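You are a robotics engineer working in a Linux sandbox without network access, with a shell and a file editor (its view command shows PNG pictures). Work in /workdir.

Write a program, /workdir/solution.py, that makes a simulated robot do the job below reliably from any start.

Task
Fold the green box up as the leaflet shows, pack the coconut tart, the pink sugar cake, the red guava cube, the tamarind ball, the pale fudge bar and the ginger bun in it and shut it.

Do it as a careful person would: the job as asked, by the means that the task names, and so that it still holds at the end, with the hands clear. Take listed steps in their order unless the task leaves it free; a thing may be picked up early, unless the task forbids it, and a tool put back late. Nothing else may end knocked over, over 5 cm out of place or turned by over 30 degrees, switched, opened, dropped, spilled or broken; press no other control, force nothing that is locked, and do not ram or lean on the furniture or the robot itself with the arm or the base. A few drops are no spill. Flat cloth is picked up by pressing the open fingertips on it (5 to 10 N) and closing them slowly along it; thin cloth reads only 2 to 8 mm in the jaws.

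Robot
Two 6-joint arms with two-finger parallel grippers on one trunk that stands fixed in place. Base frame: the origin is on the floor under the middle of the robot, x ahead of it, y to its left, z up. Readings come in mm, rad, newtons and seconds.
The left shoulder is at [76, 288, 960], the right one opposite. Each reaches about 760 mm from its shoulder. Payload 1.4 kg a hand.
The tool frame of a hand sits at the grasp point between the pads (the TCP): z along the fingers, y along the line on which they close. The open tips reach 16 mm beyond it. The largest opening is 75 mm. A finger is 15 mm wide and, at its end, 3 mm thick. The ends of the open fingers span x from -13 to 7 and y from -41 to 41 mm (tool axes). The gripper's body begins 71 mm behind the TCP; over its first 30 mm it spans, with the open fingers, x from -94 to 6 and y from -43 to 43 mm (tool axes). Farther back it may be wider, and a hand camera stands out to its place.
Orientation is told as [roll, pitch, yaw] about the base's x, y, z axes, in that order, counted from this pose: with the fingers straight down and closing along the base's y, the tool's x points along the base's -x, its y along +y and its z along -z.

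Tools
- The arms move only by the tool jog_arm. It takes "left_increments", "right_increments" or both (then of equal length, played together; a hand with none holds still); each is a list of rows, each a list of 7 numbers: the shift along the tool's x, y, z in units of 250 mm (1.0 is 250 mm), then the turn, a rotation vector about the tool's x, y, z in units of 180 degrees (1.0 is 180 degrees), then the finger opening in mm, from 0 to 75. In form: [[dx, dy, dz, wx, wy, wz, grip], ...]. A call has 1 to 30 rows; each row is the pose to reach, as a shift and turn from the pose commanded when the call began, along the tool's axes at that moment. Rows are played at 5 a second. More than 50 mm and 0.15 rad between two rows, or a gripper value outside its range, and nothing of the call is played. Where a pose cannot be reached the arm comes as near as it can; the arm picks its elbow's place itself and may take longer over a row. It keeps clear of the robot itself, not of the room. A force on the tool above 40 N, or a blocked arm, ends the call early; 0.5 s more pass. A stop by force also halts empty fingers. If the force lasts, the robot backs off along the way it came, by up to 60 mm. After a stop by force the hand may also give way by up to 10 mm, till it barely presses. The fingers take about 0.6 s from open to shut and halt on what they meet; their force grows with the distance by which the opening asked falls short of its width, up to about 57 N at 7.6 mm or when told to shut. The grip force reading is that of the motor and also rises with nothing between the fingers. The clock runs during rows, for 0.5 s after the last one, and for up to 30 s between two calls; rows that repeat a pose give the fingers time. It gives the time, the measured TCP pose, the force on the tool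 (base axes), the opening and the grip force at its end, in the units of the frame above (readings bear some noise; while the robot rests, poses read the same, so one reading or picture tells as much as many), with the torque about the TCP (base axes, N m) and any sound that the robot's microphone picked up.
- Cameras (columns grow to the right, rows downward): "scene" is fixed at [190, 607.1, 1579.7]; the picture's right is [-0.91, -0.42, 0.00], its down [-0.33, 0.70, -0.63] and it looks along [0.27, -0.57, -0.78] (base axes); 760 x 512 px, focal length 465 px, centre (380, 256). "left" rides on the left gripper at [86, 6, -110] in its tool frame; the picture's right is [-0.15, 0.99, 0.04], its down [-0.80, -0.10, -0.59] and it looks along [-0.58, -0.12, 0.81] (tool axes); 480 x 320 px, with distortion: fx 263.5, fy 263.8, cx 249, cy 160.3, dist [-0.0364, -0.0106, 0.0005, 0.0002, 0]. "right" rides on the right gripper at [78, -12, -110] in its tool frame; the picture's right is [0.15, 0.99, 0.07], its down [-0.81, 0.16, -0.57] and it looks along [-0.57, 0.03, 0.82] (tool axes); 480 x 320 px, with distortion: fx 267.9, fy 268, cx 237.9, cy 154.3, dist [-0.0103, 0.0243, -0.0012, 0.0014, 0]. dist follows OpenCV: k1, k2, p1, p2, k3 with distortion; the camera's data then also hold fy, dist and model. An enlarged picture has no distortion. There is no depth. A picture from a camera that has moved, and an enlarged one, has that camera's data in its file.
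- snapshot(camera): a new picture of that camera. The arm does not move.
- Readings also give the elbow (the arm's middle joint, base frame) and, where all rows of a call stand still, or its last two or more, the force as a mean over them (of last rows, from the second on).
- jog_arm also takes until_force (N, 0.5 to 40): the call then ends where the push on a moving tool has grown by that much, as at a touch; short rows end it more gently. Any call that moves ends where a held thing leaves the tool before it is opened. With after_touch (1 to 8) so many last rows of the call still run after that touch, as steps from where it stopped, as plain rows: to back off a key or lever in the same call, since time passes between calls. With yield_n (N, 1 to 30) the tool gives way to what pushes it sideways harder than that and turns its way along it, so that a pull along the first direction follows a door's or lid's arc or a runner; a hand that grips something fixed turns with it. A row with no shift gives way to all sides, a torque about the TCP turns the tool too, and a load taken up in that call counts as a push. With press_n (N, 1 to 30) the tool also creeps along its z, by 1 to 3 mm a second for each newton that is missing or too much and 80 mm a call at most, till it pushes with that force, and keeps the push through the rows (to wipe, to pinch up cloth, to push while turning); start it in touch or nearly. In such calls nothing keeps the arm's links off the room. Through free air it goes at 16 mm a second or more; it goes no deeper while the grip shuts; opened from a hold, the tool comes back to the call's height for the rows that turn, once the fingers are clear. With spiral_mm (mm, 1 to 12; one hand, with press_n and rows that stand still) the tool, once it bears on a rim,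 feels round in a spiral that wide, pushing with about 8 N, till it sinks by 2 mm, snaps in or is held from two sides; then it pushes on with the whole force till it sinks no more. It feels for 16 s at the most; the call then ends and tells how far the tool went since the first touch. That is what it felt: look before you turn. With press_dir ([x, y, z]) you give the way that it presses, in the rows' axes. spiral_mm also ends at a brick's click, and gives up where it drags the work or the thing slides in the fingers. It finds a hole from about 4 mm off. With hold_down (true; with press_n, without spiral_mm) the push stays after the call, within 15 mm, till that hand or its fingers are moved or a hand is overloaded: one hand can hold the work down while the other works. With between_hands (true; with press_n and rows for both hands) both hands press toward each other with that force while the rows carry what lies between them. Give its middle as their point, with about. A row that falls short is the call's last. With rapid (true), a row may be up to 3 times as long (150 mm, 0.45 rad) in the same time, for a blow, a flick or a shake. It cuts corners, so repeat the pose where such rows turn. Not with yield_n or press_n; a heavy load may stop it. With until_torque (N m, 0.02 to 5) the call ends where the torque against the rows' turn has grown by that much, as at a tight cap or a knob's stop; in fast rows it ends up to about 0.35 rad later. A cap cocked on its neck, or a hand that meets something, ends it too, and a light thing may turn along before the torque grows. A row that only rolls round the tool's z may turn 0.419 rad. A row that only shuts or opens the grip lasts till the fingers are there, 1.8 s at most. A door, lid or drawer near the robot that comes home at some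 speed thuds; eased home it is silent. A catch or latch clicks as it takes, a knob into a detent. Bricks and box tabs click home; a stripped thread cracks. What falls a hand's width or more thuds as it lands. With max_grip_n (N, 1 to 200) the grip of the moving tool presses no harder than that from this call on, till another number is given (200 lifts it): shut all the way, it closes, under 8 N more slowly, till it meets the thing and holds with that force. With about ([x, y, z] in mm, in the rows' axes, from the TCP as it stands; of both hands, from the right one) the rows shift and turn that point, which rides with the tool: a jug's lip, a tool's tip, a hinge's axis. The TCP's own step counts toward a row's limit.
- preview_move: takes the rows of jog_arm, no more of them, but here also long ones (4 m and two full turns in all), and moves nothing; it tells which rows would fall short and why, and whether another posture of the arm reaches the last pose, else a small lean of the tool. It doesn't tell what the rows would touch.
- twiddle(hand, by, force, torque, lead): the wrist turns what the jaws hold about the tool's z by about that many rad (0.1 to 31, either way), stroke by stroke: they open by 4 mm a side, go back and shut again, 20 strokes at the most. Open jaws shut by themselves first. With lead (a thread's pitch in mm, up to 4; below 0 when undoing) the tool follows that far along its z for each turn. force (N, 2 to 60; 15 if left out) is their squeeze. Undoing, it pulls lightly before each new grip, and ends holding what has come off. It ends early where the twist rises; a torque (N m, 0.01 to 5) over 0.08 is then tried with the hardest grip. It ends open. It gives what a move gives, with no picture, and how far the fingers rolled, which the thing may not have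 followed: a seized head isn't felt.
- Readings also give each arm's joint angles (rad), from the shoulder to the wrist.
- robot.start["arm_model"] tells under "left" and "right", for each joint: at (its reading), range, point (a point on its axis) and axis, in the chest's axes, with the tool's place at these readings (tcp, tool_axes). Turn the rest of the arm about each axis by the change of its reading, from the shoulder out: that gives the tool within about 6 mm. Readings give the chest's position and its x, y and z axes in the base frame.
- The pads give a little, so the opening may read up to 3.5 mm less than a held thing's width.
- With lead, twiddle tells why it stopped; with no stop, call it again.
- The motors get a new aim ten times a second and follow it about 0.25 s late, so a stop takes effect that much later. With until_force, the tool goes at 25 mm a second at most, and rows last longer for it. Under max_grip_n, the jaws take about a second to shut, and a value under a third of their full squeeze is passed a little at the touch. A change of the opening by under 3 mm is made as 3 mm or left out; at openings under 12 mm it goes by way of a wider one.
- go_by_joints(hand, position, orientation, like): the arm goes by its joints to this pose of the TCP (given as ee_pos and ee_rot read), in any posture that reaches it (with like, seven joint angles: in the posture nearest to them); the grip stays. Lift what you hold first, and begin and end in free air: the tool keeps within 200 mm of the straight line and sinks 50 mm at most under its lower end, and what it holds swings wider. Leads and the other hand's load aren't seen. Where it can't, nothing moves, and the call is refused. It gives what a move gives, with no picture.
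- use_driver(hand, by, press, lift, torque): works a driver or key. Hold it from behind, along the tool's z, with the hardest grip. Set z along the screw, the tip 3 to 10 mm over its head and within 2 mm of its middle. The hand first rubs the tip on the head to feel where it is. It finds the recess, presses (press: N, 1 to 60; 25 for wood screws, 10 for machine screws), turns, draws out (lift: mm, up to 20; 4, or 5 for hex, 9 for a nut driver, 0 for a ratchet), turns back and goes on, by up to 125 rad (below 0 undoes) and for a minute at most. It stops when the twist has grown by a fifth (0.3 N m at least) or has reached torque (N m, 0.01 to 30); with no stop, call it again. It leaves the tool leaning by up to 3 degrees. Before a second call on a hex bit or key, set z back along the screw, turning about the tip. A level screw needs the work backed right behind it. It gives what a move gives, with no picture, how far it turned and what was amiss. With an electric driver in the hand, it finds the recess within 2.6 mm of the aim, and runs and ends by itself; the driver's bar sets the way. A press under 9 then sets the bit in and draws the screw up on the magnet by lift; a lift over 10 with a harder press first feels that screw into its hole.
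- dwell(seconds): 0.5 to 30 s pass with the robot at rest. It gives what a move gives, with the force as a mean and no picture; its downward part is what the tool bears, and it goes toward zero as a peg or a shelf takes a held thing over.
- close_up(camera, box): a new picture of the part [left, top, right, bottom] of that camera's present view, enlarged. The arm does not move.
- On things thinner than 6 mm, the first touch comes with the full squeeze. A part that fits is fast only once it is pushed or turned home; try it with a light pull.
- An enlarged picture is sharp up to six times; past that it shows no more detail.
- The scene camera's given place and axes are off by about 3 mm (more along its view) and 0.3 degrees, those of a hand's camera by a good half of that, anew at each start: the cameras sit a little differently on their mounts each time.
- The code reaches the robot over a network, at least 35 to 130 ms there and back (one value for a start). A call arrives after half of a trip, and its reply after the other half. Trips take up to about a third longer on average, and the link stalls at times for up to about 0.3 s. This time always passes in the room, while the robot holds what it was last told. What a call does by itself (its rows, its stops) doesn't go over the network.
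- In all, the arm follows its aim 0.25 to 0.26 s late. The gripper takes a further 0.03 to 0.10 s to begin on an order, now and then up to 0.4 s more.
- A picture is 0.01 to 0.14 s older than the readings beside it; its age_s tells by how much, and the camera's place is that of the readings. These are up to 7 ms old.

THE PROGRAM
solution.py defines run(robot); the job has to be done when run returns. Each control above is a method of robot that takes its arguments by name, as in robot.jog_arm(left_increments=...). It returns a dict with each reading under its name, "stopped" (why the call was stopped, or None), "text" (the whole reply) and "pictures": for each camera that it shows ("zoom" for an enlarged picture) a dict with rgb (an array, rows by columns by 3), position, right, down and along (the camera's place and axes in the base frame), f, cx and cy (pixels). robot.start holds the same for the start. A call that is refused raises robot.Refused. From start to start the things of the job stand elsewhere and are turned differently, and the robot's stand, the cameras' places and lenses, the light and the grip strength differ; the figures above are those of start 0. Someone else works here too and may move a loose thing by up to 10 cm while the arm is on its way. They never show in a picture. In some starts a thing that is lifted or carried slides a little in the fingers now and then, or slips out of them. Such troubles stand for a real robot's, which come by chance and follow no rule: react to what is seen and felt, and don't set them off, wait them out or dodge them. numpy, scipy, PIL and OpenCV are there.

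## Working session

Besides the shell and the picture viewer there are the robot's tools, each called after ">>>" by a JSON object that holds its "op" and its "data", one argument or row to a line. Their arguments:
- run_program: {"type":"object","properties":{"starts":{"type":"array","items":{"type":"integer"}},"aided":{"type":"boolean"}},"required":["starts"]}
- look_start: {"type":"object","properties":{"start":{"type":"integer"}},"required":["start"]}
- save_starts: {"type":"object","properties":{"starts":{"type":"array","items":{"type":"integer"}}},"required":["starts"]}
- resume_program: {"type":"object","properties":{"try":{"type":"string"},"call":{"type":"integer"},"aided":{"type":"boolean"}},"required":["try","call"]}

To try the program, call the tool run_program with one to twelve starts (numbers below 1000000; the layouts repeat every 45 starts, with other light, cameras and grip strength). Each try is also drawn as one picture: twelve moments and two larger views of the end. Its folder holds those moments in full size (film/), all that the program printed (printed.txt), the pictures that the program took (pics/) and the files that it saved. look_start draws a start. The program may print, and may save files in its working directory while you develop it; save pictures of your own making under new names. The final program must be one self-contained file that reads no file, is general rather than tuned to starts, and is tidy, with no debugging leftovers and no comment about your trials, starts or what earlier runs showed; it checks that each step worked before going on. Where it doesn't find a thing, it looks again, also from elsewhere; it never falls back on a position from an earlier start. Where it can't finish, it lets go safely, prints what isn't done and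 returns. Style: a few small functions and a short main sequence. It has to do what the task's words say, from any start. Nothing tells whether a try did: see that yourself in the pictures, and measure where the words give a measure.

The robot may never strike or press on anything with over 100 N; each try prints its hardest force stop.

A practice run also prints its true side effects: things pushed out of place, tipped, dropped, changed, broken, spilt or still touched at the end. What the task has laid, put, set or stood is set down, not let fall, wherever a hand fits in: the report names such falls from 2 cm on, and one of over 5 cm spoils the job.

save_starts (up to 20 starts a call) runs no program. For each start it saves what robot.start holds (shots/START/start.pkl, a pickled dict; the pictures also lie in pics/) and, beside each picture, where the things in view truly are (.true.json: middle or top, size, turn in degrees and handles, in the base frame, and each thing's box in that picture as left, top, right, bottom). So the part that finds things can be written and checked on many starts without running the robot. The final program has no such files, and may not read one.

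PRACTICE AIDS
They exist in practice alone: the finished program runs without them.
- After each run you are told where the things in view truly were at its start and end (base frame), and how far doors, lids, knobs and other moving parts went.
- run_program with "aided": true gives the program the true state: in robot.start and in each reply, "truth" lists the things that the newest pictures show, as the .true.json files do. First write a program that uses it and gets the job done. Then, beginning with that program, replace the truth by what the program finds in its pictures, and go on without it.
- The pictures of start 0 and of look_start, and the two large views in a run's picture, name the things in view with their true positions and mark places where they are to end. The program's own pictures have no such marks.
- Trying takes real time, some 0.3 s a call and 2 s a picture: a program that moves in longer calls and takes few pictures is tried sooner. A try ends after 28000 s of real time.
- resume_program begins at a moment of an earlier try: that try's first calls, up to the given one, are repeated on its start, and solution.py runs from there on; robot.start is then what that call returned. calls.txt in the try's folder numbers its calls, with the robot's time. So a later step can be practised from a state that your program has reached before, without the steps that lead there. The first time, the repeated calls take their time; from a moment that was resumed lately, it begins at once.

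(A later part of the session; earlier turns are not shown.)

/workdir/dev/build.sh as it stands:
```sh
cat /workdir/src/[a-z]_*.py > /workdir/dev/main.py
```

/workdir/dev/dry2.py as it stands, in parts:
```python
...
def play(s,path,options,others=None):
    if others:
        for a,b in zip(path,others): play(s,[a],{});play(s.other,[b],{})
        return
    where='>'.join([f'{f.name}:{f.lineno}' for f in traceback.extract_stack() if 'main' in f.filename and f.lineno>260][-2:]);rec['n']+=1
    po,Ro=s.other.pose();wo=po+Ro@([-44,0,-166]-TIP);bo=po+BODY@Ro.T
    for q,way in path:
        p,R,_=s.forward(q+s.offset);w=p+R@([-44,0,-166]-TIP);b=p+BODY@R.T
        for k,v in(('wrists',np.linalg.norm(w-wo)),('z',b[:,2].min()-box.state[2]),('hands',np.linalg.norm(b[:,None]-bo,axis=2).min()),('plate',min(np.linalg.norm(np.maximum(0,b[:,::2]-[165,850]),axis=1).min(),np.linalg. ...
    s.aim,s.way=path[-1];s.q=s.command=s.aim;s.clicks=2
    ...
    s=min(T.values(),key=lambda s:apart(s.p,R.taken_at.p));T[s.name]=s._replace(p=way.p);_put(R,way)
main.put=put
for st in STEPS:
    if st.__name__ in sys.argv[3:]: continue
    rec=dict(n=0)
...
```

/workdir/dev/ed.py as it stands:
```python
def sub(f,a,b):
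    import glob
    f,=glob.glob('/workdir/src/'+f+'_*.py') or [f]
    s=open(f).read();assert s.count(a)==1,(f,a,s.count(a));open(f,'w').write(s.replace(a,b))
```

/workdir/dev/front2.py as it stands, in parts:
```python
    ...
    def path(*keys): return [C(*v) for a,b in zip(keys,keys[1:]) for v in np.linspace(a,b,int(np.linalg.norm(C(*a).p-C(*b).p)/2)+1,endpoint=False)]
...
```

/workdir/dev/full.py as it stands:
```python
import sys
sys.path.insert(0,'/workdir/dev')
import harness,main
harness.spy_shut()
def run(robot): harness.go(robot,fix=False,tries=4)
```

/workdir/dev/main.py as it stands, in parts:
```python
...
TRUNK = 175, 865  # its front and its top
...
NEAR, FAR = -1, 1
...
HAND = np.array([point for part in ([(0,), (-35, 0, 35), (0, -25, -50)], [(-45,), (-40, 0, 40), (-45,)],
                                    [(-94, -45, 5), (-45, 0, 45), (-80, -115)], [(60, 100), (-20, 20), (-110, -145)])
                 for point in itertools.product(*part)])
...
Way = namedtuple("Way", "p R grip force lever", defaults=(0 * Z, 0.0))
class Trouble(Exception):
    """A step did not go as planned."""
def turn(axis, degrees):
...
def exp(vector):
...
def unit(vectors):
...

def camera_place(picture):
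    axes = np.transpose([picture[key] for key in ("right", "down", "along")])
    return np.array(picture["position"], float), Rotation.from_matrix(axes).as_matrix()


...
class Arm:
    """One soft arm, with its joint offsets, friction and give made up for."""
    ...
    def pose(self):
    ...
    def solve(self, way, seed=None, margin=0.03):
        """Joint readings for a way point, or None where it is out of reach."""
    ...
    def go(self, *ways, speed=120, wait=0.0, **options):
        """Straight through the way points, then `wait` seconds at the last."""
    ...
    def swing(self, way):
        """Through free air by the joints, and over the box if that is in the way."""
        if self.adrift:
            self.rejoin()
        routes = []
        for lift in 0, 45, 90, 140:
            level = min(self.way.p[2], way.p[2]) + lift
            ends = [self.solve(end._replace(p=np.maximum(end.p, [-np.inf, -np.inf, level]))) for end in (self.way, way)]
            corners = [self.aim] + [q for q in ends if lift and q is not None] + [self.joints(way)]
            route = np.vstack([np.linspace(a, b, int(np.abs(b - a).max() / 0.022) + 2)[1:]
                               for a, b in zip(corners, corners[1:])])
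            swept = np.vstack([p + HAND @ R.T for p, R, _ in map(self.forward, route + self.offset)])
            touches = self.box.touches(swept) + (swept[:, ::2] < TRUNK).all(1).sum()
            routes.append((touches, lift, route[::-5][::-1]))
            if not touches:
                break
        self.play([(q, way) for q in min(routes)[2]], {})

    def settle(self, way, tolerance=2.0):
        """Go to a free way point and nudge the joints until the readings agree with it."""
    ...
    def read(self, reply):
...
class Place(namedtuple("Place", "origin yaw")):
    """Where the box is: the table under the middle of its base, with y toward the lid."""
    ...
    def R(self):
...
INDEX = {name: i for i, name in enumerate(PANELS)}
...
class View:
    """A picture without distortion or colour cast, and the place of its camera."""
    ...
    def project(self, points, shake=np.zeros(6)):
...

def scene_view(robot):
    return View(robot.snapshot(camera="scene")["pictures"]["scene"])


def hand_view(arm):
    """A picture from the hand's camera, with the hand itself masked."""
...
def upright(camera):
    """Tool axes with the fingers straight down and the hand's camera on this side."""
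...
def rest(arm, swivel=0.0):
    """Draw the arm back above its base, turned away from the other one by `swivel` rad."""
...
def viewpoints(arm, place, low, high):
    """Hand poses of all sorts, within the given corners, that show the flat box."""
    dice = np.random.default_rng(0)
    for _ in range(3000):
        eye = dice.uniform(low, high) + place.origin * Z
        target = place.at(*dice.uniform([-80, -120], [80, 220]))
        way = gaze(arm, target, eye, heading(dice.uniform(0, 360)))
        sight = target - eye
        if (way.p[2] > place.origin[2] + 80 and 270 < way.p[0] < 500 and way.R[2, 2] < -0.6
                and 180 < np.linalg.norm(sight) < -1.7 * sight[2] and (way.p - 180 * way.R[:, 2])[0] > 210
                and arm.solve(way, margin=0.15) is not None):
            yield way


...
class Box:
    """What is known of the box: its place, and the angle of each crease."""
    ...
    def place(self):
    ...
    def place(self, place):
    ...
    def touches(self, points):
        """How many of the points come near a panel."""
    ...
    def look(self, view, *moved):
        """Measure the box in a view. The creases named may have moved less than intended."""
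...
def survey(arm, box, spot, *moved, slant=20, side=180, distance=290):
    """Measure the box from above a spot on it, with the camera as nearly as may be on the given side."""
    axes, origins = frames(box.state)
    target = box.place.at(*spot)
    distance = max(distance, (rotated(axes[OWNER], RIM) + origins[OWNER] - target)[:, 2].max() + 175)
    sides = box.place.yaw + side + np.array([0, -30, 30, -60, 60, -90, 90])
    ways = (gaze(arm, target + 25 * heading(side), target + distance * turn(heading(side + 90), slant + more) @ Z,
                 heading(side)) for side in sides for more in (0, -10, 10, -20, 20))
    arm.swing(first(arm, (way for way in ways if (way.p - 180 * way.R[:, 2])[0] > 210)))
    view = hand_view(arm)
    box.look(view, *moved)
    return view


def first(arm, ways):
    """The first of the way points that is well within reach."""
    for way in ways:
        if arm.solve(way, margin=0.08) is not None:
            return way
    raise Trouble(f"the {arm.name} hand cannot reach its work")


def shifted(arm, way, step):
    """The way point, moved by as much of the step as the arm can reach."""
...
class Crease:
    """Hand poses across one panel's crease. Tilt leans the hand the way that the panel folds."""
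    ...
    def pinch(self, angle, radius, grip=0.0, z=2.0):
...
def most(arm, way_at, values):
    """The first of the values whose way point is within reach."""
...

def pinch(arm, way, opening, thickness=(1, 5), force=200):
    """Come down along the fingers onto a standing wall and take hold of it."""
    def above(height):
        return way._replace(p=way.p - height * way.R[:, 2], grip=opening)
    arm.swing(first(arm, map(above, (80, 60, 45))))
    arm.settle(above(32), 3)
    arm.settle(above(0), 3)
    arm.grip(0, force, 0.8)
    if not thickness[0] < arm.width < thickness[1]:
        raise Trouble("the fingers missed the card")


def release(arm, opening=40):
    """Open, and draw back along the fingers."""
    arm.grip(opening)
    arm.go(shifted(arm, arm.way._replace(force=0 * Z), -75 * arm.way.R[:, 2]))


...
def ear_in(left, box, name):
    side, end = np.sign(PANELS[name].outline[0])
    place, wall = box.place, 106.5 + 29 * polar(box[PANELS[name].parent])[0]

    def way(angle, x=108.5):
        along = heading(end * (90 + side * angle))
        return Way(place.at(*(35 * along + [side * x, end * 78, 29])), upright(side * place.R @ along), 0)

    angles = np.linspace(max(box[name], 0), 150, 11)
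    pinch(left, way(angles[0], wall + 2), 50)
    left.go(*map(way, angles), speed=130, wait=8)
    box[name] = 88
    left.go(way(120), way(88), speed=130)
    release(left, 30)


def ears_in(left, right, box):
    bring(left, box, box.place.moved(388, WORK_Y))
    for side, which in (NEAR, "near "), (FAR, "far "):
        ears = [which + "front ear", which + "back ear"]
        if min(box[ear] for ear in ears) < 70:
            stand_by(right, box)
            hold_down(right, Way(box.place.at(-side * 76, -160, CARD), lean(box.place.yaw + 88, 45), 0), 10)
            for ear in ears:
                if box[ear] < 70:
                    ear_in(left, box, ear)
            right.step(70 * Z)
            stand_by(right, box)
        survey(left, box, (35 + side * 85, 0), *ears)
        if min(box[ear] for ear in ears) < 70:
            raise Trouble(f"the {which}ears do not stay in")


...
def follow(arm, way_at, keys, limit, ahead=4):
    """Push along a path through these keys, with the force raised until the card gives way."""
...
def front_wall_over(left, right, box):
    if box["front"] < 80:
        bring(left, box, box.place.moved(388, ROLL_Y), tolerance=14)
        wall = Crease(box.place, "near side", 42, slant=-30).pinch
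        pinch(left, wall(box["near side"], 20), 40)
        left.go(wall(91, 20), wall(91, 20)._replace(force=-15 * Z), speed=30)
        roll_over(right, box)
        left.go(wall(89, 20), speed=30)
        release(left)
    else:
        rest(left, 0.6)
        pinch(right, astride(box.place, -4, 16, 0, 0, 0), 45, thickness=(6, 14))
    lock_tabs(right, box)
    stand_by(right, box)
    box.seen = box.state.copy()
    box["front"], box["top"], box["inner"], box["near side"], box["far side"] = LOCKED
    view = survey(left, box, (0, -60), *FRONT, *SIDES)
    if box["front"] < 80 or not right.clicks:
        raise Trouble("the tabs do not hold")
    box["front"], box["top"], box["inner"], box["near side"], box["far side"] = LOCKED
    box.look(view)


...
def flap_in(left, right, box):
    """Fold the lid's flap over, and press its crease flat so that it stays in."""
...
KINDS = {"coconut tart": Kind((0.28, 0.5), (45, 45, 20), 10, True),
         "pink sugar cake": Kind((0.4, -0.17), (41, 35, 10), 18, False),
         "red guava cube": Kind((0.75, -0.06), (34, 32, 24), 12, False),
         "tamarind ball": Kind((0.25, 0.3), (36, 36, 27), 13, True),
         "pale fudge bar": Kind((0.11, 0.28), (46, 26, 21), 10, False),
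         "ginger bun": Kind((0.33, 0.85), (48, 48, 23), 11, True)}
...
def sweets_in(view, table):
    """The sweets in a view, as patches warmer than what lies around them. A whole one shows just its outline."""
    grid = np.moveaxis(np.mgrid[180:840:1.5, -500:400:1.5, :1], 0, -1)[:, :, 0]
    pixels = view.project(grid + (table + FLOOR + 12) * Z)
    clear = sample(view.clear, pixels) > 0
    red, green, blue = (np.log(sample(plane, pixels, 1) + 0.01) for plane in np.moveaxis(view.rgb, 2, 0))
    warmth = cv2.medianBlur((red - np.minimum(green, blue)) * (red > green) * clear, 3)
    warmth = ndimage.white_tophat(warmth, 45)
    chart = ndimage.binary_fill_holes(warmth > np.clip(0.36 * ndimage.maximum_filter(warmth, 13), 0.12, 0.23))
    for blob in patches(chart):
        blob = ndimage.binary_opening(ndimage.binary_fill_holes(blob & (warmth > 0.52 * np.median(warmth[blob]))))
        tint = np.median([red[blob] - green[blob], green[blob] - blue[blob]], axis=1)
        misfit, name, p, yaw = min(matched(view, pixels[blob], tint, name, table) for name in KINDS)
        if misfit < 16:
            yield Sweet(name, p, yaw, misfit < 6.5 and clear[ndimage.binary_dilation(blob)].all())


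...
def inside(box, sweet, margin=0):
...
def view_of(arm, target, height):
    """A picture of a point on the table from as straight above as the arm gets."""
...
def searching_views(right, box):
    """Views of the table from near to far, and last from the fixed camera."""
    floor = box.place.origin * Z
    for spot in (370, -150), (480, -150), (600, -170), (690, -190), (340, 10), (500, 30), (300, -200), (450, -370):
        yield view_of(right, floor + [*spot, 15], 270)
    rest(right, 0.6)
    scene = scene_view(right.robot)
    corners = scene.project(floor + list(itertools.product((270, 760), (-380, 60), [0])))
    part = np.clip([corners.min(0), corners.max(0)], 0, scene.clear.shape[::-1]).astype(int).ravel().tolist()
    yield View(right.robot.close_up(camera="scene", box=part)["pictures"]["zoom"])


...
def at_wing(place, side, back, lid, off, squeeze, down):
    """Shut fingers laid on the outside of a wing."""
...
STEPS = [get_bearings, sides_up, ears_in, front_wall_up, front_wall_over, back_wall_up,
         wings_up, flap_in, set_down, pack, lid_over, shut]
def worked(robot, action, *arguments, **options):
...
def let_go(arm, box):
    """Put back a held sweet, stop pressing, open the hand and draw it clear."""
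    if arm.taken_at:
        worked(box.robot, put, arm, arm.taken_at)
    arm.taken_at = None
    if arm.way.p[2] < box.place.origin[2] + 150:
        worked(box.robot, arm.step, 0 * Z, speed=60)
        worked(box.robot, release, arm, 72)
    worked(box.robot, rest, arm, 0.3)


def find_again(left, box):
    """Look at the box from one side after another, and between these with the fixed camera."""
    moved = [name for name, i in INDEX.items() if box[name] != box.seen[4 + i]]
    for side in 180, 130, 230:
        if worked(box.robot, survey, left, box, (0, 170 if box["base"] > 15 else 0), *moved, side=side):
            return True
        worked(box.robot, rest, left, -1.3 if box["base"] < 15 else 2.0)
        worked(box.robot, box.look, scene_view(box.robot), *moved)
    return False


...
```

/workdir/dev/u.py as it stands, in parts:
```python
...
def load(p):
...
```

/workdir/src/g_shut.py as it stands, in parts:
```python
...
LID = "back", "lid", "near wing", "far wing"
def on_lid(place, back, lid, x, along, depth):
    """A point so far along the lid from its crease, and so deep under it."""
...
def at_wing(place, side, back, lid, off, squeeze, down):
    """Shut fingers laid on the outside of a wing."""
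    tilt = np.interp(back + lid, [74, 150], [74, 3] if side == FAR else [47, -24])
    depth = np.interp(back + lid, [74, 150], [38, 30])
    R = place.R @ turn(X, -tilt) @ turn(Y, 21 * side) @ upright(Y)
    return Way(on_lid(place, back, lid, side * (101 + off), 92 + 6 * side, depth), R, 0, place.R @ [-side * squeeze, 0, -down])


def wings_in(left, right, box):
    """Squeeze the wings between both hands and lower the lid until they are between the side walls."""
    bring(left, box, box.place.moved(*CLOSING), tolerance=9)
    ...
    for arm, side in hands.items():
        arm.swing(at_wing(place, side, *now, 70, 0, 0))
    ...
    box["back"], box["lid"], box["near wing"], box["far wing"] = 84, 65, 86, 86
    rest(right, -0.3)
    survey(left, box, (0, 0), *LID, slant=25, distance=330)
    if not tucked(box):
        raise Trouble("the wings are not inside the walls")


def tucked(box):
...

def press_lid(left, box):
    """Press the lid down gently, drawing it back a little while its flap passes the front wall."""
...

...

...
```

View /tmp/m.png

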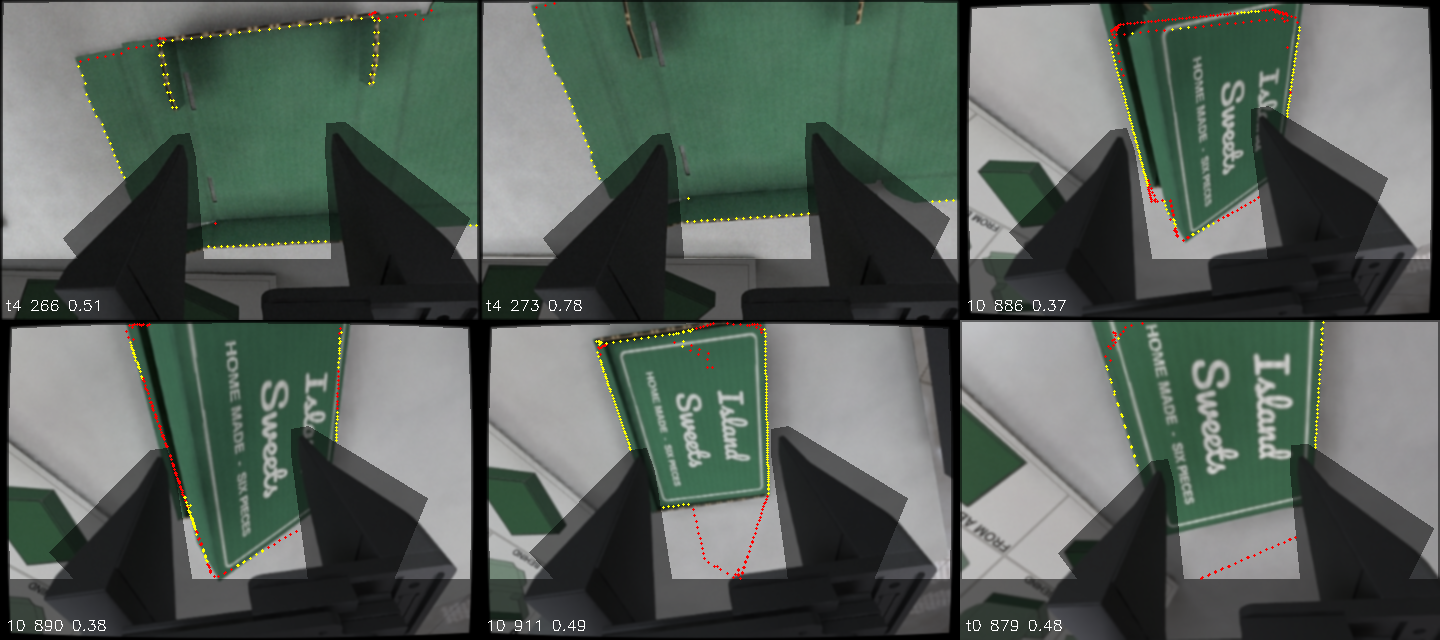

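```bash
cd /workdir/dev; python3 - <<'P'
from lk import *
import harness,json
from builtins import print
import subprocess
print(subprocess.run("sed -n '44,49p' ../runs/130_start7/calls.txt | cut -c1-200",shell=True,capture_output=True,text=True).stdout)
class Rb:
    Refused=KeyError
    start=pickle.load(open('/workdir/shots/7/start.pkl','rb'))
r=Rb();box=Box(r);L=Arm(r,'left',box)
P=Place(np.array([316,161,733.]),-27)
for w in itertools.islice(viewpoints(L,P,[220,0,170],[520,480,330]),8):
    q=L.solve(w);print(w.p.round(),(w.R[:,2]*100).round(),'wrist',(w.p-180*w.R[:,2]-44*w.R[:,0]).round(),'eye',(w.p+w.R@L.eye).round(),(q*100).round())
print(L.range.T*100, L.points)
L,R,box,*_=pickle.load(open('../runs/130_start2/front_wall_over.pkl','rb'))
print(L.offset*1000,box.state[:4],box['near side'])
for sl in (-30,-27,-24):
  w=Crease(box.place,'near side',42,slant=sl).pinch(box['near side'],20)
  for h in (0,32,45,60,80):
    q=L.solve(w._replace(p=w.p-h*w.R[:,2]),margin=-0.2);print(sl,h,(q*100).round())
pts=[]
for s in range(20):
    T={}
    for f in glob.glob(f'/workdir/shots/{s}/pics/*.true.json'): T.update({t['name']:t['centre'] for t in json.load(open(f))['things'] if t['name'] in KINDS})
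    pts+=list(T.values())
pts=np.array(pts);print(len(pts),pts.min(0),pts.max(0),np.linalg.norm(pts[:,:2]-[60,-300],axis=1).max())
P
```

```text
44 98.3 s jog_arm
45 98.4 s snapshot
46 105.2 s jog_arm
47 109.1 s jog_arm
48 109.9 s go_by_joints
49 111.2 s jog_arm

[399. 138. 815.] [-42. -49. -76.] wrist [501. 248. 924.] eye [398. 162. 966.] [ 11. 104. 119. 136. 101.  73.]
[297.  87. 826.] [ 41.  22. -88.] wrist [185.  37. 964.] eye [321.  72. 975.] [ 113.   34.  221.   62.  206. -171.]
[292. 343. 961.] [ 30. -34. -89.] wrist [ 237.  364. 1136.] eye [ 265.  467. 1045.] [ -35.  -38.  217.  117.  113. -186.]
[308. 139. 922.] [ -2.  13. -99.] wrist [ 309.   72. 1095.] eye [ 323.  207. 1058.] [ 74.  30. 168. 126. 166. -88.]
[412. 154. 860.] [-23. -17. -96.] wrist [ 435.  146. 1044.] eye [484. 245. 958.] [  39.   61.  143.  126.  133. -167.]
[385. 315. 901.] [-16.  13. -98.] wrist [ 404.  248. 1073.] eye [ 433.  379. 1031.] [  15.   37.  167.  128.  168. -163.]
[307. 106. 880.] [ 34.  29. -89.] wrist [ 251.   10. 1028.] eye [ 261.  150. 1018.] [ 99.  39. 183.  99. 203. -49.]
[307. 228. 930.] [-15. -48. -86.] wrist [ 355.  280. 1102.] eye [ 290.  359. 1006.] [   6.   15.  184.  129.  106. -105.]
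[[-258.3 -153.6    3.5 -153.6    3.5 -205.9]
 [ 301.9  205.9  305.4  153.6  310.7  205.9]] [[  59.9  300.   919.3]
 [  73.6  285.5  960.2]
 [ 139.6  215.8 1206.2]
 [ 312.5   33.4 1184.8]
 [ 340.2    4.2 1111.2]
 [ 313.5   32.8 1075.5]]
[-1.9 -6.1 10.3 47.5 20.6 49.4] [386.7 242.8 737.4  -0.4] 80.08730659668157
-30 0 [ -22.    7.  272.   27.  100. -188.]
-30 32 [ -31.   -5.  266.   50.  100. -199.]
-30 45 [ -35.   -8.  263.   59.  100. -204.]
-30 60 [ -39.  -12.  259.   68.  101. -209.]
-30 80 [ -45.  -15.  254.   81.  101. -215.]
-27 0 [ -17.    3.  273.   24.  106. -182.]
-27 32 [ -25.   -9.  268.   47.  105. -192.]
-27 45 [ -29.  -13.  265.   56.  105. -196.]
-27 60 [ -33.  -17.  261.   65.  105. -200.]
-27 80 [ -38.  -21.  256.   78.  105. -206.]
-24 0 [ -11.    1.  275.   21.  111. -175.]
-24 32 [ -19.  -13.  270.   44.  111. -184.]
-24 45 [ -23.  -17.  267.   53.  110. -188.]
-24 60 [ -26.  -22.  263.   63.  110. -192.]
-24 80 [ -31.  -27.  258.   75.  110. -197.]
120 [ 264. -487.  745.] [712.  -5. 768.] 664.2537165872691
```

View /workdir/runs/130_start7/film.png

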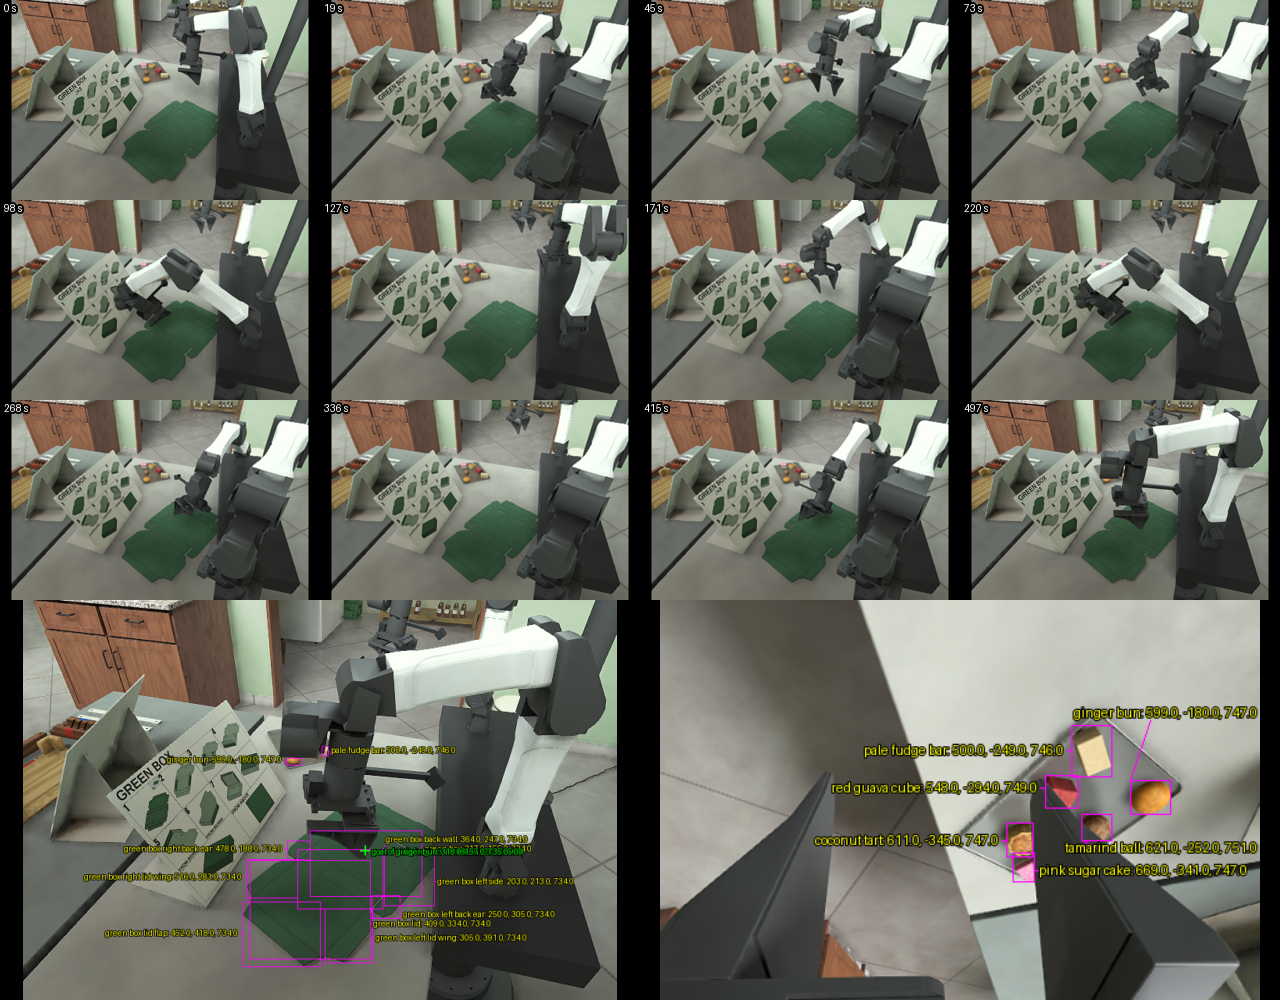

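```bash
cd /workdir/dev; grep -h " cal " ../runs/1[23]*/log.txt | awk '{$1="";print}' | cut -d']' -f1 | sort -u | tr -d '[' | python3 -c "
import sys,numpy as np
a=np.array([l.split()[2:] for l in sys.stdin],float);print(len(a),a.std(0).round(),a.min(0),a.max(0))"
python3 - <<'P'
from ed import sub
# D: calibration keeps clear of the trunk, and new viewpoints on a retry
sub('a','''            touches = self.box.touches(swept) + (swept[:, ::2] < TRUNK).all(1).sum()
''','''            touches = self.box.touches(swept) + in_trunk(swept).sum()
''')
sub('a','''def camera_place(picture):''','''def in_trunk(points, margin=0):
    return (points[:, ::2] - margin < TRUNK).all(1)


def roomy(way):
    """Whether hand and wrist keep well clear of the robot's trunk."""
    return (way.p - 180 * way.R[:, 2])[0] > 210 and not in_trunk(way.p + HAND @ way.R.T, 25).any()


def camera_place(picture):''')
sub('c','''    dice = np.random.default_rng(0)
''','''    dice = np.random.default_rng(int(arm.reply["t"] / 100))
''')
sub('c','''-1.7 * sight[2] and (way.p - 180 * way.R[:, 2])[0] > 210
''','''-1.7 * sight[2] and roomy(way)
''')
sub('d','''first(arm, (way for way in ways if (way.p - 180 * way.R[:, 2])[0] > 210))''','''first(arm, filter(roomy, ways))''')
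# B: approach and retreat may be steeper than the fingers
sub('e','''    def above(height):
        return way._replace(p=way.p - height * way.R[:, 2], grip=opening)
    arm.swing(first(arm, map(above, (80, 60, 45))))
    arm.settle(above(32), 3)
    arm.settle(above(0), 3)
''','''    way = way._replace(grip=opening)
    arm.swing(clear_of(arm, way))
    arm.settle(drawn_back(way, 32), 3)
    arm.settle(way, 3)
''')
sub('e','''def pinch(arm, way, opening''','''def drawn_back(way, distance, upward=0):
    return way._replace(p=way.p + distance * unit(upward * Z - way.R[:, 2]), force=0 * Z)


def clear_of(arm, way):
    """The way point drawn well back along the fingers, or as nearly so as the arm reaches."""
    ways = (drawn_back(way, distance, upward) for distance in (78, 60, 45, 25) for upward in (0, 2))
    return next((back for back in ways if arm.solve(back, margin=0.05) is not None), way)


def pinch(arm, way, opening''')
sub('e','''    arm.go(shifted(arm, arm.way._replace(force=0 * Z), -75 * arm.way.R[:, 2]))''','''    arm.go(clear_of(arm, arm.way))''')
sub('e','''        wall = Crease(box.place, "near side", 42, slant=-30).pinch
''','''        walls = (Crease(box.place, "near side", 42, slant).pinch for slant in range(-30, -15, 2))
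        wall = most(left, lambda wall: drawn_back(wall(box["near side"], 20), 40), walls)
''')
# C: the ears are checked by the grip
sub('e','''    box[name] = 88
    left.go(way(120)''','''    if left.width < 1:
        raise Trouble(f"the {name} slipped out")
    box[name] = box.seen[4 + INDEX[name]] = 88
    left.go(way(120)''')
sub('e','''        survey(left, box, (35 + side * 85, 0), *ears)
        if min(box[ear] for ear in ears) < 70:
            raise Trouble(f"the {which}ears do not stay in")
''','''        survey(left, box, (35 + side * 85, 0))
''')
# E: wider search
sub('f','''np.mgrid[180:840:1.5, -500:400:1.5, :1]''','''np.mgrid[180:840:1.5, -680:400:1.5, :1]''')
sub('f','''    for spot in (370, -150), (480, -150), (600, -170), (690, -190), (340, 10), (500, 30), (300, -200), (450, -370):
        yield view_of(right, floor + [*spot, 15], 270)
    rest(right, 0.6)
    scene = scene_view(right.robot)
    corners = scene.project(floor + list(itertools.product((270, 760), (-380, 60), [0])))
    part = np.clip([corners.min(0), corners.max(0)], 0, scene.clear.shape[::-1]).astype(int).ravel().tolist()
    yield View(right.robot.close_up(camera="scene", box=part)["pictures"]["zoom"])
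''','''    for spot in ((370, -150), (480, -150), (600, -170), (690, -190), (450, -400), (590, -430),
                 (340, 10), (500, 30), (300, -200), (320, -430), (690, -420)):
        yield view_of(right, floor + [*spot, 15], 270)
    rest(right, 1.2)
    yield scene_view(right.robot, floor + list(itertools.product((270, 760), (-520, 60), [0])))
''')
sub('c','''def scene_view(robot):
    return View(robot.snapshot(camera="scene")["pictures"]["scene"])
''','''def scene_view(robot, around=None):
    """A picture from the fixed camera: the whole, or the part around some points."""
    if around is None:
        return View(robot.snapshot(camera="scene")["pictures"]["scene"])
    whole = scene_view(robot)
    pixels = whole.project(around)
    part = np.clip([pixels.min(0), pixels.max(0)], 0, whole.clear.shape[::-1]).astype(int).ravel().tolist()
    return View(robot.close_up(camera="scene", box=part)["pictures"]["zoom"])
''')
# F, A
sub('d','''def first(arm, ways):''','''def overview(left, box, *moved):
    """Measure the box with the fixed camera, which sees all of it once the arms are out of the way."""
    rest(left.other, 0.6)
    rest(left, -1.3)
    corners = box.place.origin + list(itertools.product((-210, 210), (-210, 260), (0, 120)))
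    box.look(scene_view(box.robot, corners), *moved)


def first(arm, ways):''')
s=open('/workdir/src/g_shut.py').read()
s=s[:s.index('def press_lid(')]+'''def tuck_flap(left, box):
    """One fingertip lowers the lid while the other nudges the flap in behind the front wall."""
    def way(slope, along, tilt=12, force=1):
        R = box.place.R @ turn(X, tilt) @ upright(-X)
        top = on_lid(box.place, 88, slope - 88, 0, along, -2)
        return Way(top - 22.5 * R[:, 1], R, 45, -force * Z, 22.5)

    now = box["back"] + box["lid"]
    low = np.clip(now, 158, 168)
    left.swing(drawn_back(way(now, 134), 70, 5))
    left.settle(drawn_back(way(now, 134), 30, 5), 4)
    left.settle(way(low, 132), 3)
    left.go(way(low, 98)._replace(force=1.5 * box.place.R @ Y - Z), speed=30)
    box["back"], box["lid"] = 86, 81
    follow(left, way, [(low, 98, 12), (171, 86, 10), (180, 86, -6)], 6)
    left.go(way(181, 86, -6, 9), speed=10, wait=4)
    left.go(way(179, 86, -6, 0), drawn_back(way(179, 86, -6), 60), speed=60)
    box["back"], box["lid"] = 90, 91


def shut(left, right, box):
    if box["back"] + box["lid"] < 130:
        wings_in(left, right, box)
    tuck_flap(left, box)
    box.seen[[4 + INDEX[name] for name in LID]] = 48, 30, 55, 55  # where a lid goes that springs open
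    overview(left, box, *LID)
    if not tucked(box) or box["back"] + box["lid"] < 174:
        raise Trouble("the lid is not shut")
'''
s=s.replace('''    rest(right, -0.3)
    survey(left, box, (0, 0), *LID, slant=25, distance=330)
''','''    overview(left, box, *LID)
''')
open('/workdir/src/g_shut.py','w').write(s)
s=open('harness.py').read()
s=s.replace("""'press_lid' in (f,g)):""","""'tuck_flap' in (f,g,sys._getframe(4).f_code.co_name)):""").replace("f!='press_lid'","f!='tuck_flap'")
open('harness.py','w').write(s)
s=open('dry2.py').read()
s=s.replace("r=Rb();","Rb.start['pictures']['zoom']=Rb.start['pictures']['scene']\nr=Rb();").replace("main.put=put\n","main.put=put\nmain.packed=lambda l,b:(survey(l,b,(8,8),slant=5,side=100,distance=335),rest(l,.8),(sum(inside(b,s) for s in T.values()),np.array([(s.p-b.place.origin)@b.place.R for s in T.values()])))[2]\n")
open('dry2.py','w').write(s)
P
sh build.sh; cd ..; python3 dev/dry2.py 11 2>&1 | tail -12
```

```text
34 [ 6.  9.  8. 39. 18. 43.] [ -16.  -20.  -11.  -72.  -30. -106.] [  6.  22.  31. 119.  41.  75.]
sides_up 93 {'z': (24, 'sides_up:870>fold_up:802')}
ears_in 46 {'z': (29, 'ears_in:941>hold_down:909'), 'hands': (33, 'ears_in:944>ear_in:927')}
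front_wall_up 22 {}
front_wall_over 35 {'hands': (42, 'front_wall_over:1075>roll_over:1046')}
back_wall_up 12 {}
wings_up 92 {}
flap_in 53 {'z': (34, 'flap_in:1131>fold_up:802')}
set_down 11 {}
pack 117 {'plate': (26, 'transfer:1325>put:1316')}
lid_over 9 {}
TROUBLE the left hand cannot reach [470. 183. 914.] ['shut:1477', 'tuck_flap:1463', 'swing:174']
shut 175 {'plate': (3, 'shut:1476>wings_in:1429')}
```

```bash
cd /workdir/dev; python3 - <<'P'
from lk import *
class Rb:
    Refused=KeyError
    start=pickle.load(open('/workdir/shots/11/start.pkl','rb'))
r=Rb();box=Box(r);L=Arm(r,'left',box);Rr=Arm(r,'right',box)
for tz in (733,752):
  P=Place(np.array([420,205,tz]),66)
  for off in (70,55,38,0):
    w=at_wing(P,NEAR,48,26,off,0,0);H=w.p+HAND@w.R.T
    print(tz,off,w.p.round(),np.maximum(H[:,0]-165,H[:,2]-850).min().round(),(w.p+w.R@[-45,0,-182]).round(),(Rr.solve(w)*100).round())
P=Place(np.array([430,195,745]),66)
for slope,along,up in (149,134,70),(149,134,45),(149,134,0),(158,132,0),(158,98,0),(171,86,0):
  for tilt in (-5,0,6,12):
    R=P.R@turn(X,tilt)@upright(-X);w=Way(on_lid(P,88,slope-88,0,along,-2)-22.5*R[:,1]+up*Z,R,45);q=L.solve(w,margin=-0.3)
    print(slope,along,up,tilt,(q*100).round()[3:],end=' | ')
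  print()
P
```

```text
733 70 [261.  89. 860.] 2.0 [ 149.   67. 1009.] [133.  44. 188.  49. 240. 144.]
733 55 [267. 102. 860.] 2.0 [ 155.   81. 1009.] [133.  48. 180.  50. 240. 143.]
733 38 [274. 118. 860.] 2.0 [ 162.   96. 1009.] [132.  54. 172.  53. 239. 142.]
733 0 [290. 153. 860.] 2.0 [ 178.  131. 1009.] [131.  67. 150.  60. 239. 140.]
752 70 [261.  89. 879.] 21.0 [ 149.   67. 1028.] [133.  40. 184.  56. 240. 144.]
752 55 [267. 102. 879.] 21.0 [ 155.   81. 1028.] [133.  45. 177.  57. 240. 143.]
752 38 [274. 118. 879.] 21.0 [ 162.   96. 1028.] [132.  51. 168.  59. 239. 142.]
752 0 [290. 153. 879.] 21.0 [ 178.  131. 1028.] [131.  64. 146.  66. 239. 140.]
149 134 70 -5 [129. 155. 134.] | 149 134 70 0 [145. 157. 134.] | 149 134 70 6 [166. 159. 136.] | Traceback (most recent call last):
  File "<stdin>", line 15, in <module>
TypeError: unsupported operand type(s) for *: 'NoneType' and 'int'
```

```bash
cd /workdir/dev; python3 - <<'P'
from lk import *
class Rb:
    Refused=KeyError
    start=pickle.load(open('/workdir/shots/11/start.pkl','rb'))
r=Rb();box=Box(r);L=Arm(r,'left',box)
P=Place(np.array([430,195,752]),66)
for slope,along,up in (149,110,70),(149,110,30),(149,110,0),(158,105,0),(158,72,0),(171,62,0):
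  for tilt in (-12,-6,0,6):
    R=P.R@turn(X,tilt)@upright(-X);w=Way(on_lid(P,88,slope-88,0,along,-2)-37.5*R[:,1]+up*Z,R,45);q=L.solve(w,margin=-0.3)
    print(slope,along,up,tilt,None if q is None else (q*100).round()[3],end=' | ')
  print()
P
```

```text
149 110 70 -12 107.0 | 149 110 70 -6 123.0 | 149 110 70 0 140.0 | 149 110 70 6 159.0 | 
149 110 30 -12 92.0 | 149 110 30 -6 108.0 | 149 110 30 0 124.0 | 149 110 30 6 142.0 | 
149 110 0 -12 82.0 | 149 110 0 -6 97.0 | 149 110 0 0 114.0 | 149 110 0 6 131.0 | 
158 105 0 -12 76.0 | 158 105 0 -6 92.0 | 158 105 0 0 109.0 | 158 105 0 6 126.0 | 
158 72 0 -12 66.0 | 158 72 0 -6 82.0 | 158 72 0 0 97.0 | 158 72 0 6 112.0 | 
171 62 0 -12 59.0 | 171 62 0 -6 75.0 | 171 62 0 0 90.0 | 171 62 0 6 105.0 | 
```

```bash
cd /workdir/dev; python3 - <<'P'
from ed import sub
s=open('/workdir/src/g_shut.py').read()
a,b=s.index('    def way(slope, along'),s.index('    box["back"], box["lid"] = 90, 91')
s=s[:a]+'''    def way(slope, along, tilt=3, force=1, up=0):
        R = box.place.R @ turn(X, tilt) @ upright(-X)
        return Way(on_lid(box.place, 88, slope - 88, 0, along, -2) - 35 * R[:, 1] + up * Z, R, 70, -force * Z, 35)

    now = box["back"] + box["lid"]
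    low = np.clip(now, 159, 168)
    left.swing(way(now, 110, -6, 0, up=65))
    left.settle(way(now, 110, 0, 0, up=25), 4)
    left.settle(way(low, 108), 3)
    left.go(way(low, 72)._replace(force=1.5 * box.place.R @ Y - Z), speed=30)
    box["back"], box["lid"] = 86, 81
    follow(left, way, [(low, 72, 3), (172, 60, 3), (180, 66, -4)], 7)
    left.go(way(181, 70, -4, 10), speed=10, wait=4)
    left.go(way(179, 70, -4, 0), way(179, 70, -4, 0, up=60), speed=60)
'''+s[b:]
s=s.replace('[47, -24]','[43, -24]')
open('/workdir/src/g_shut.py','w').write(s)
sub('z','''        worked(box.robot, arm.step, 0 * Z, speed=60)
''','''        worked(box.robot, arm.step, arm.pose()[0] + 2 * Z - arm.way.p, speed=60)
''')
sub('z','''    """Look at the box from one side after another, and between these with the fixed camera."""
    moved = [name for name, i in INDEX.items() if box[name] != box.seen[4 + i]]
    for side in 180, 130, 230:
        if worked(box.robot, survey, left, box, (0, 170 if box["base"] > 15 else 0), *moved, side=side):
            return True
        worked(box.robot, rest, left, -1.3 if box["base"] < 15 else 2.0)
        worked(box.robot, box.look, scene_view(box.robot), *moved)
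    return False
''','''    """Look at the box with the fixed camera, and then with the hand's from one side after another."""
    moved = [name for name, i in INDEX.items() if box[name] != box.seen[4 + i]]
    for side in 180, 130, 230:
        if worked(box.robot, overview, left, box, *moved) and tucked(box):
            return True
        if worked(box.robot, survey, left, box, (0, 170 if box["base"] > 15 else 0), *moved, side=side):
            return True
    return False
''')
sub('d','''    rest(left.other, 0.6)
    rest(left, -1.3)
    corners''','''    if box["base"] < 15:  # else the right hand props the tipped tray
        rest(left.other, 0.6)
    rest(left, -1.3)
    corners''')
P
sh build.sh; cd ..; python3 dev/dry2.py 11 2>&1 | tail -2; cat > solution.py <<'P'
import sys
sys.path.insert(0,'/workdir/dev')
import harness,main
harness.spy_shut()
def run(robot): harness.go(robot,'x',at=767,steps=[main.shut],fix=False,tries=2)
P
cd dev; python3 - <<'P'
from lk import *
import harness
from builtins import print
L,R,box,*_=pickle.load(open('../runs/130_start0/flap_in.pkl','rb'))
def chain(a,q):
    Rm,sh,pts=np.eye(3),a.shift,[]
    for axis,point,angle in zip(a.axes,a.points,q-a.zero):
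        pts.append(Rm@point+sh);st=exp(axis*angle);sh,Rm=sh+Rm@(point-st@point),Rm@st
    return np.array(pts+[Rm@a.tip+sh])
print(chain(R,R.q).round());print(chain(L,np.array([-1.3*np.sign(L.points[0,1]*L.axes[0,2]),0,1.75,1.25,1.57,0])).round())
P
```

```text
lid_over 9 {}
shut 187 {'plate': (13, 'shut:1476>wings_in:1430')}
[[  41. -296.  921.]
 [  56. -282.  962.]
 [ 202. -148. 1136.]
 [ 305.  -52.  927.]
 [ 367.    5.  925.]
 [ 360.   23.  875.]
 [ 347.  163.  813.]]
[[  64.  304.  916.]
 [  69.  284.  957.]
 [  69.  284. 1221.]
 [ 136.   42. 1236.]
 [ 150.   -6. 1168.]
 [ 140.   27. 1128.]
 [ 134.   50.  976.]]
```

```bash
cd /workdir/dev; python3 - <<'P'
from ed import sub
sub('d','''    if box["base"] < 15:  # else the right hand props the tipped tray
        rest(left.other, 0.6)
    rest(left, -1.3)
''','''    propped = box["base"] > 15
    if not propped:
        rest(left.other, 0.6)
    rest(left, 2.0 if propped else -1.3)
''')
s=open('dry2.py').read()
s=s[:s.index('for st in STEPS:')].replace("    where='>'","    s.aim,s.way=path[-1];s.q=s.command=s.aim;s.clicks=2;return\n    where='>'")+'''
dice=np.random.default_rng(int(sys.argv[2]))
def cal(arm,state,ways):
    arm.offset=dice.normal(size=6)*[.007,.011,.011,.055,.022,.055];arm.shift=dice.normal(size=3)*[8,6,3]
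    for w in itertools.islice(ways,4): arm.swing(w)
def look(s,*a):
    if not np.allclose(s.state[:4],getattr(s,'was',0)): s.state[[0,1,3]]+=dice.normal(size=3)*[4,4,1.2]
    s.was=s.state[:4].copy()
    if s['near side']>60 and s['front']<80: s['near side']=dice.uniform(78,86)
    if 60<s['back']+s['lid']<100: s['back'],s['lid']=dice.uniform(44,52),dice.uniform(22,42)
main.calibrate=cal;Box.look=look
for st in STEPS:
    try: st(L,R,box)
    except Trouble as e: print(*sys.argv[1:],st.__name__,e,[f'{f.name}:{f.lineno}' for f in traceback.extract_tb(e.__traceback__)][1:4],(L.offset*1000)[[3,5]].round(),(R.offset*1000)[[3,5]].round(),box.state[:4].round());break
'''
open('dry3.py','w').write(s)
P
sh build.sh; export OMP_NUM_THREADS=1; time (for k in 1 2; do (for s in $(seq 0 19); do timeout 200 python3 dry3.py $s $((s*10+k)) 2>&1 | tail -1; done) & done; wait)
```

```text
2 21 get_bearings the right hand cannot reach [351. 152. 847.] ['get_bearings:686', 'cal:40', 'swing:174'] [0. 0.] [ 93. -44.] [452.  42. 737.  21.]
real	3m21.898s
user	6m29.002s
sys	0m3.791s
```

```bash
cd /workdir/dev; python3 - <<'P'
from ed import sub
sub('c','''        arm.swing(way)
        view = hand_view(arm)
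''','''        if not worked(arm.robot, arm.swing, way):
            continue
        view = hand_view(arm)
''')
w='''def worked(robot, action, *arguments, **options):
    try:
        action(*arguments, **options)
    except (Trouble, robot.Refused) as trouble:
        print(f"{action.__name__}: {trouble}")
        return False
    return True


'''
sub('z',w,'')
sub('a','def turn(axis',w+'def turn(axis')
P
sh build.sh; cd ..; cp dev/full.py solution.py; python3 dev/dry2.py 3 | tail -2; python3 -c "import solution"
```

```text
lid_over 9 {}
shut 187 {'plate': (28, 'shut:1487>wings_in:1441')}
```

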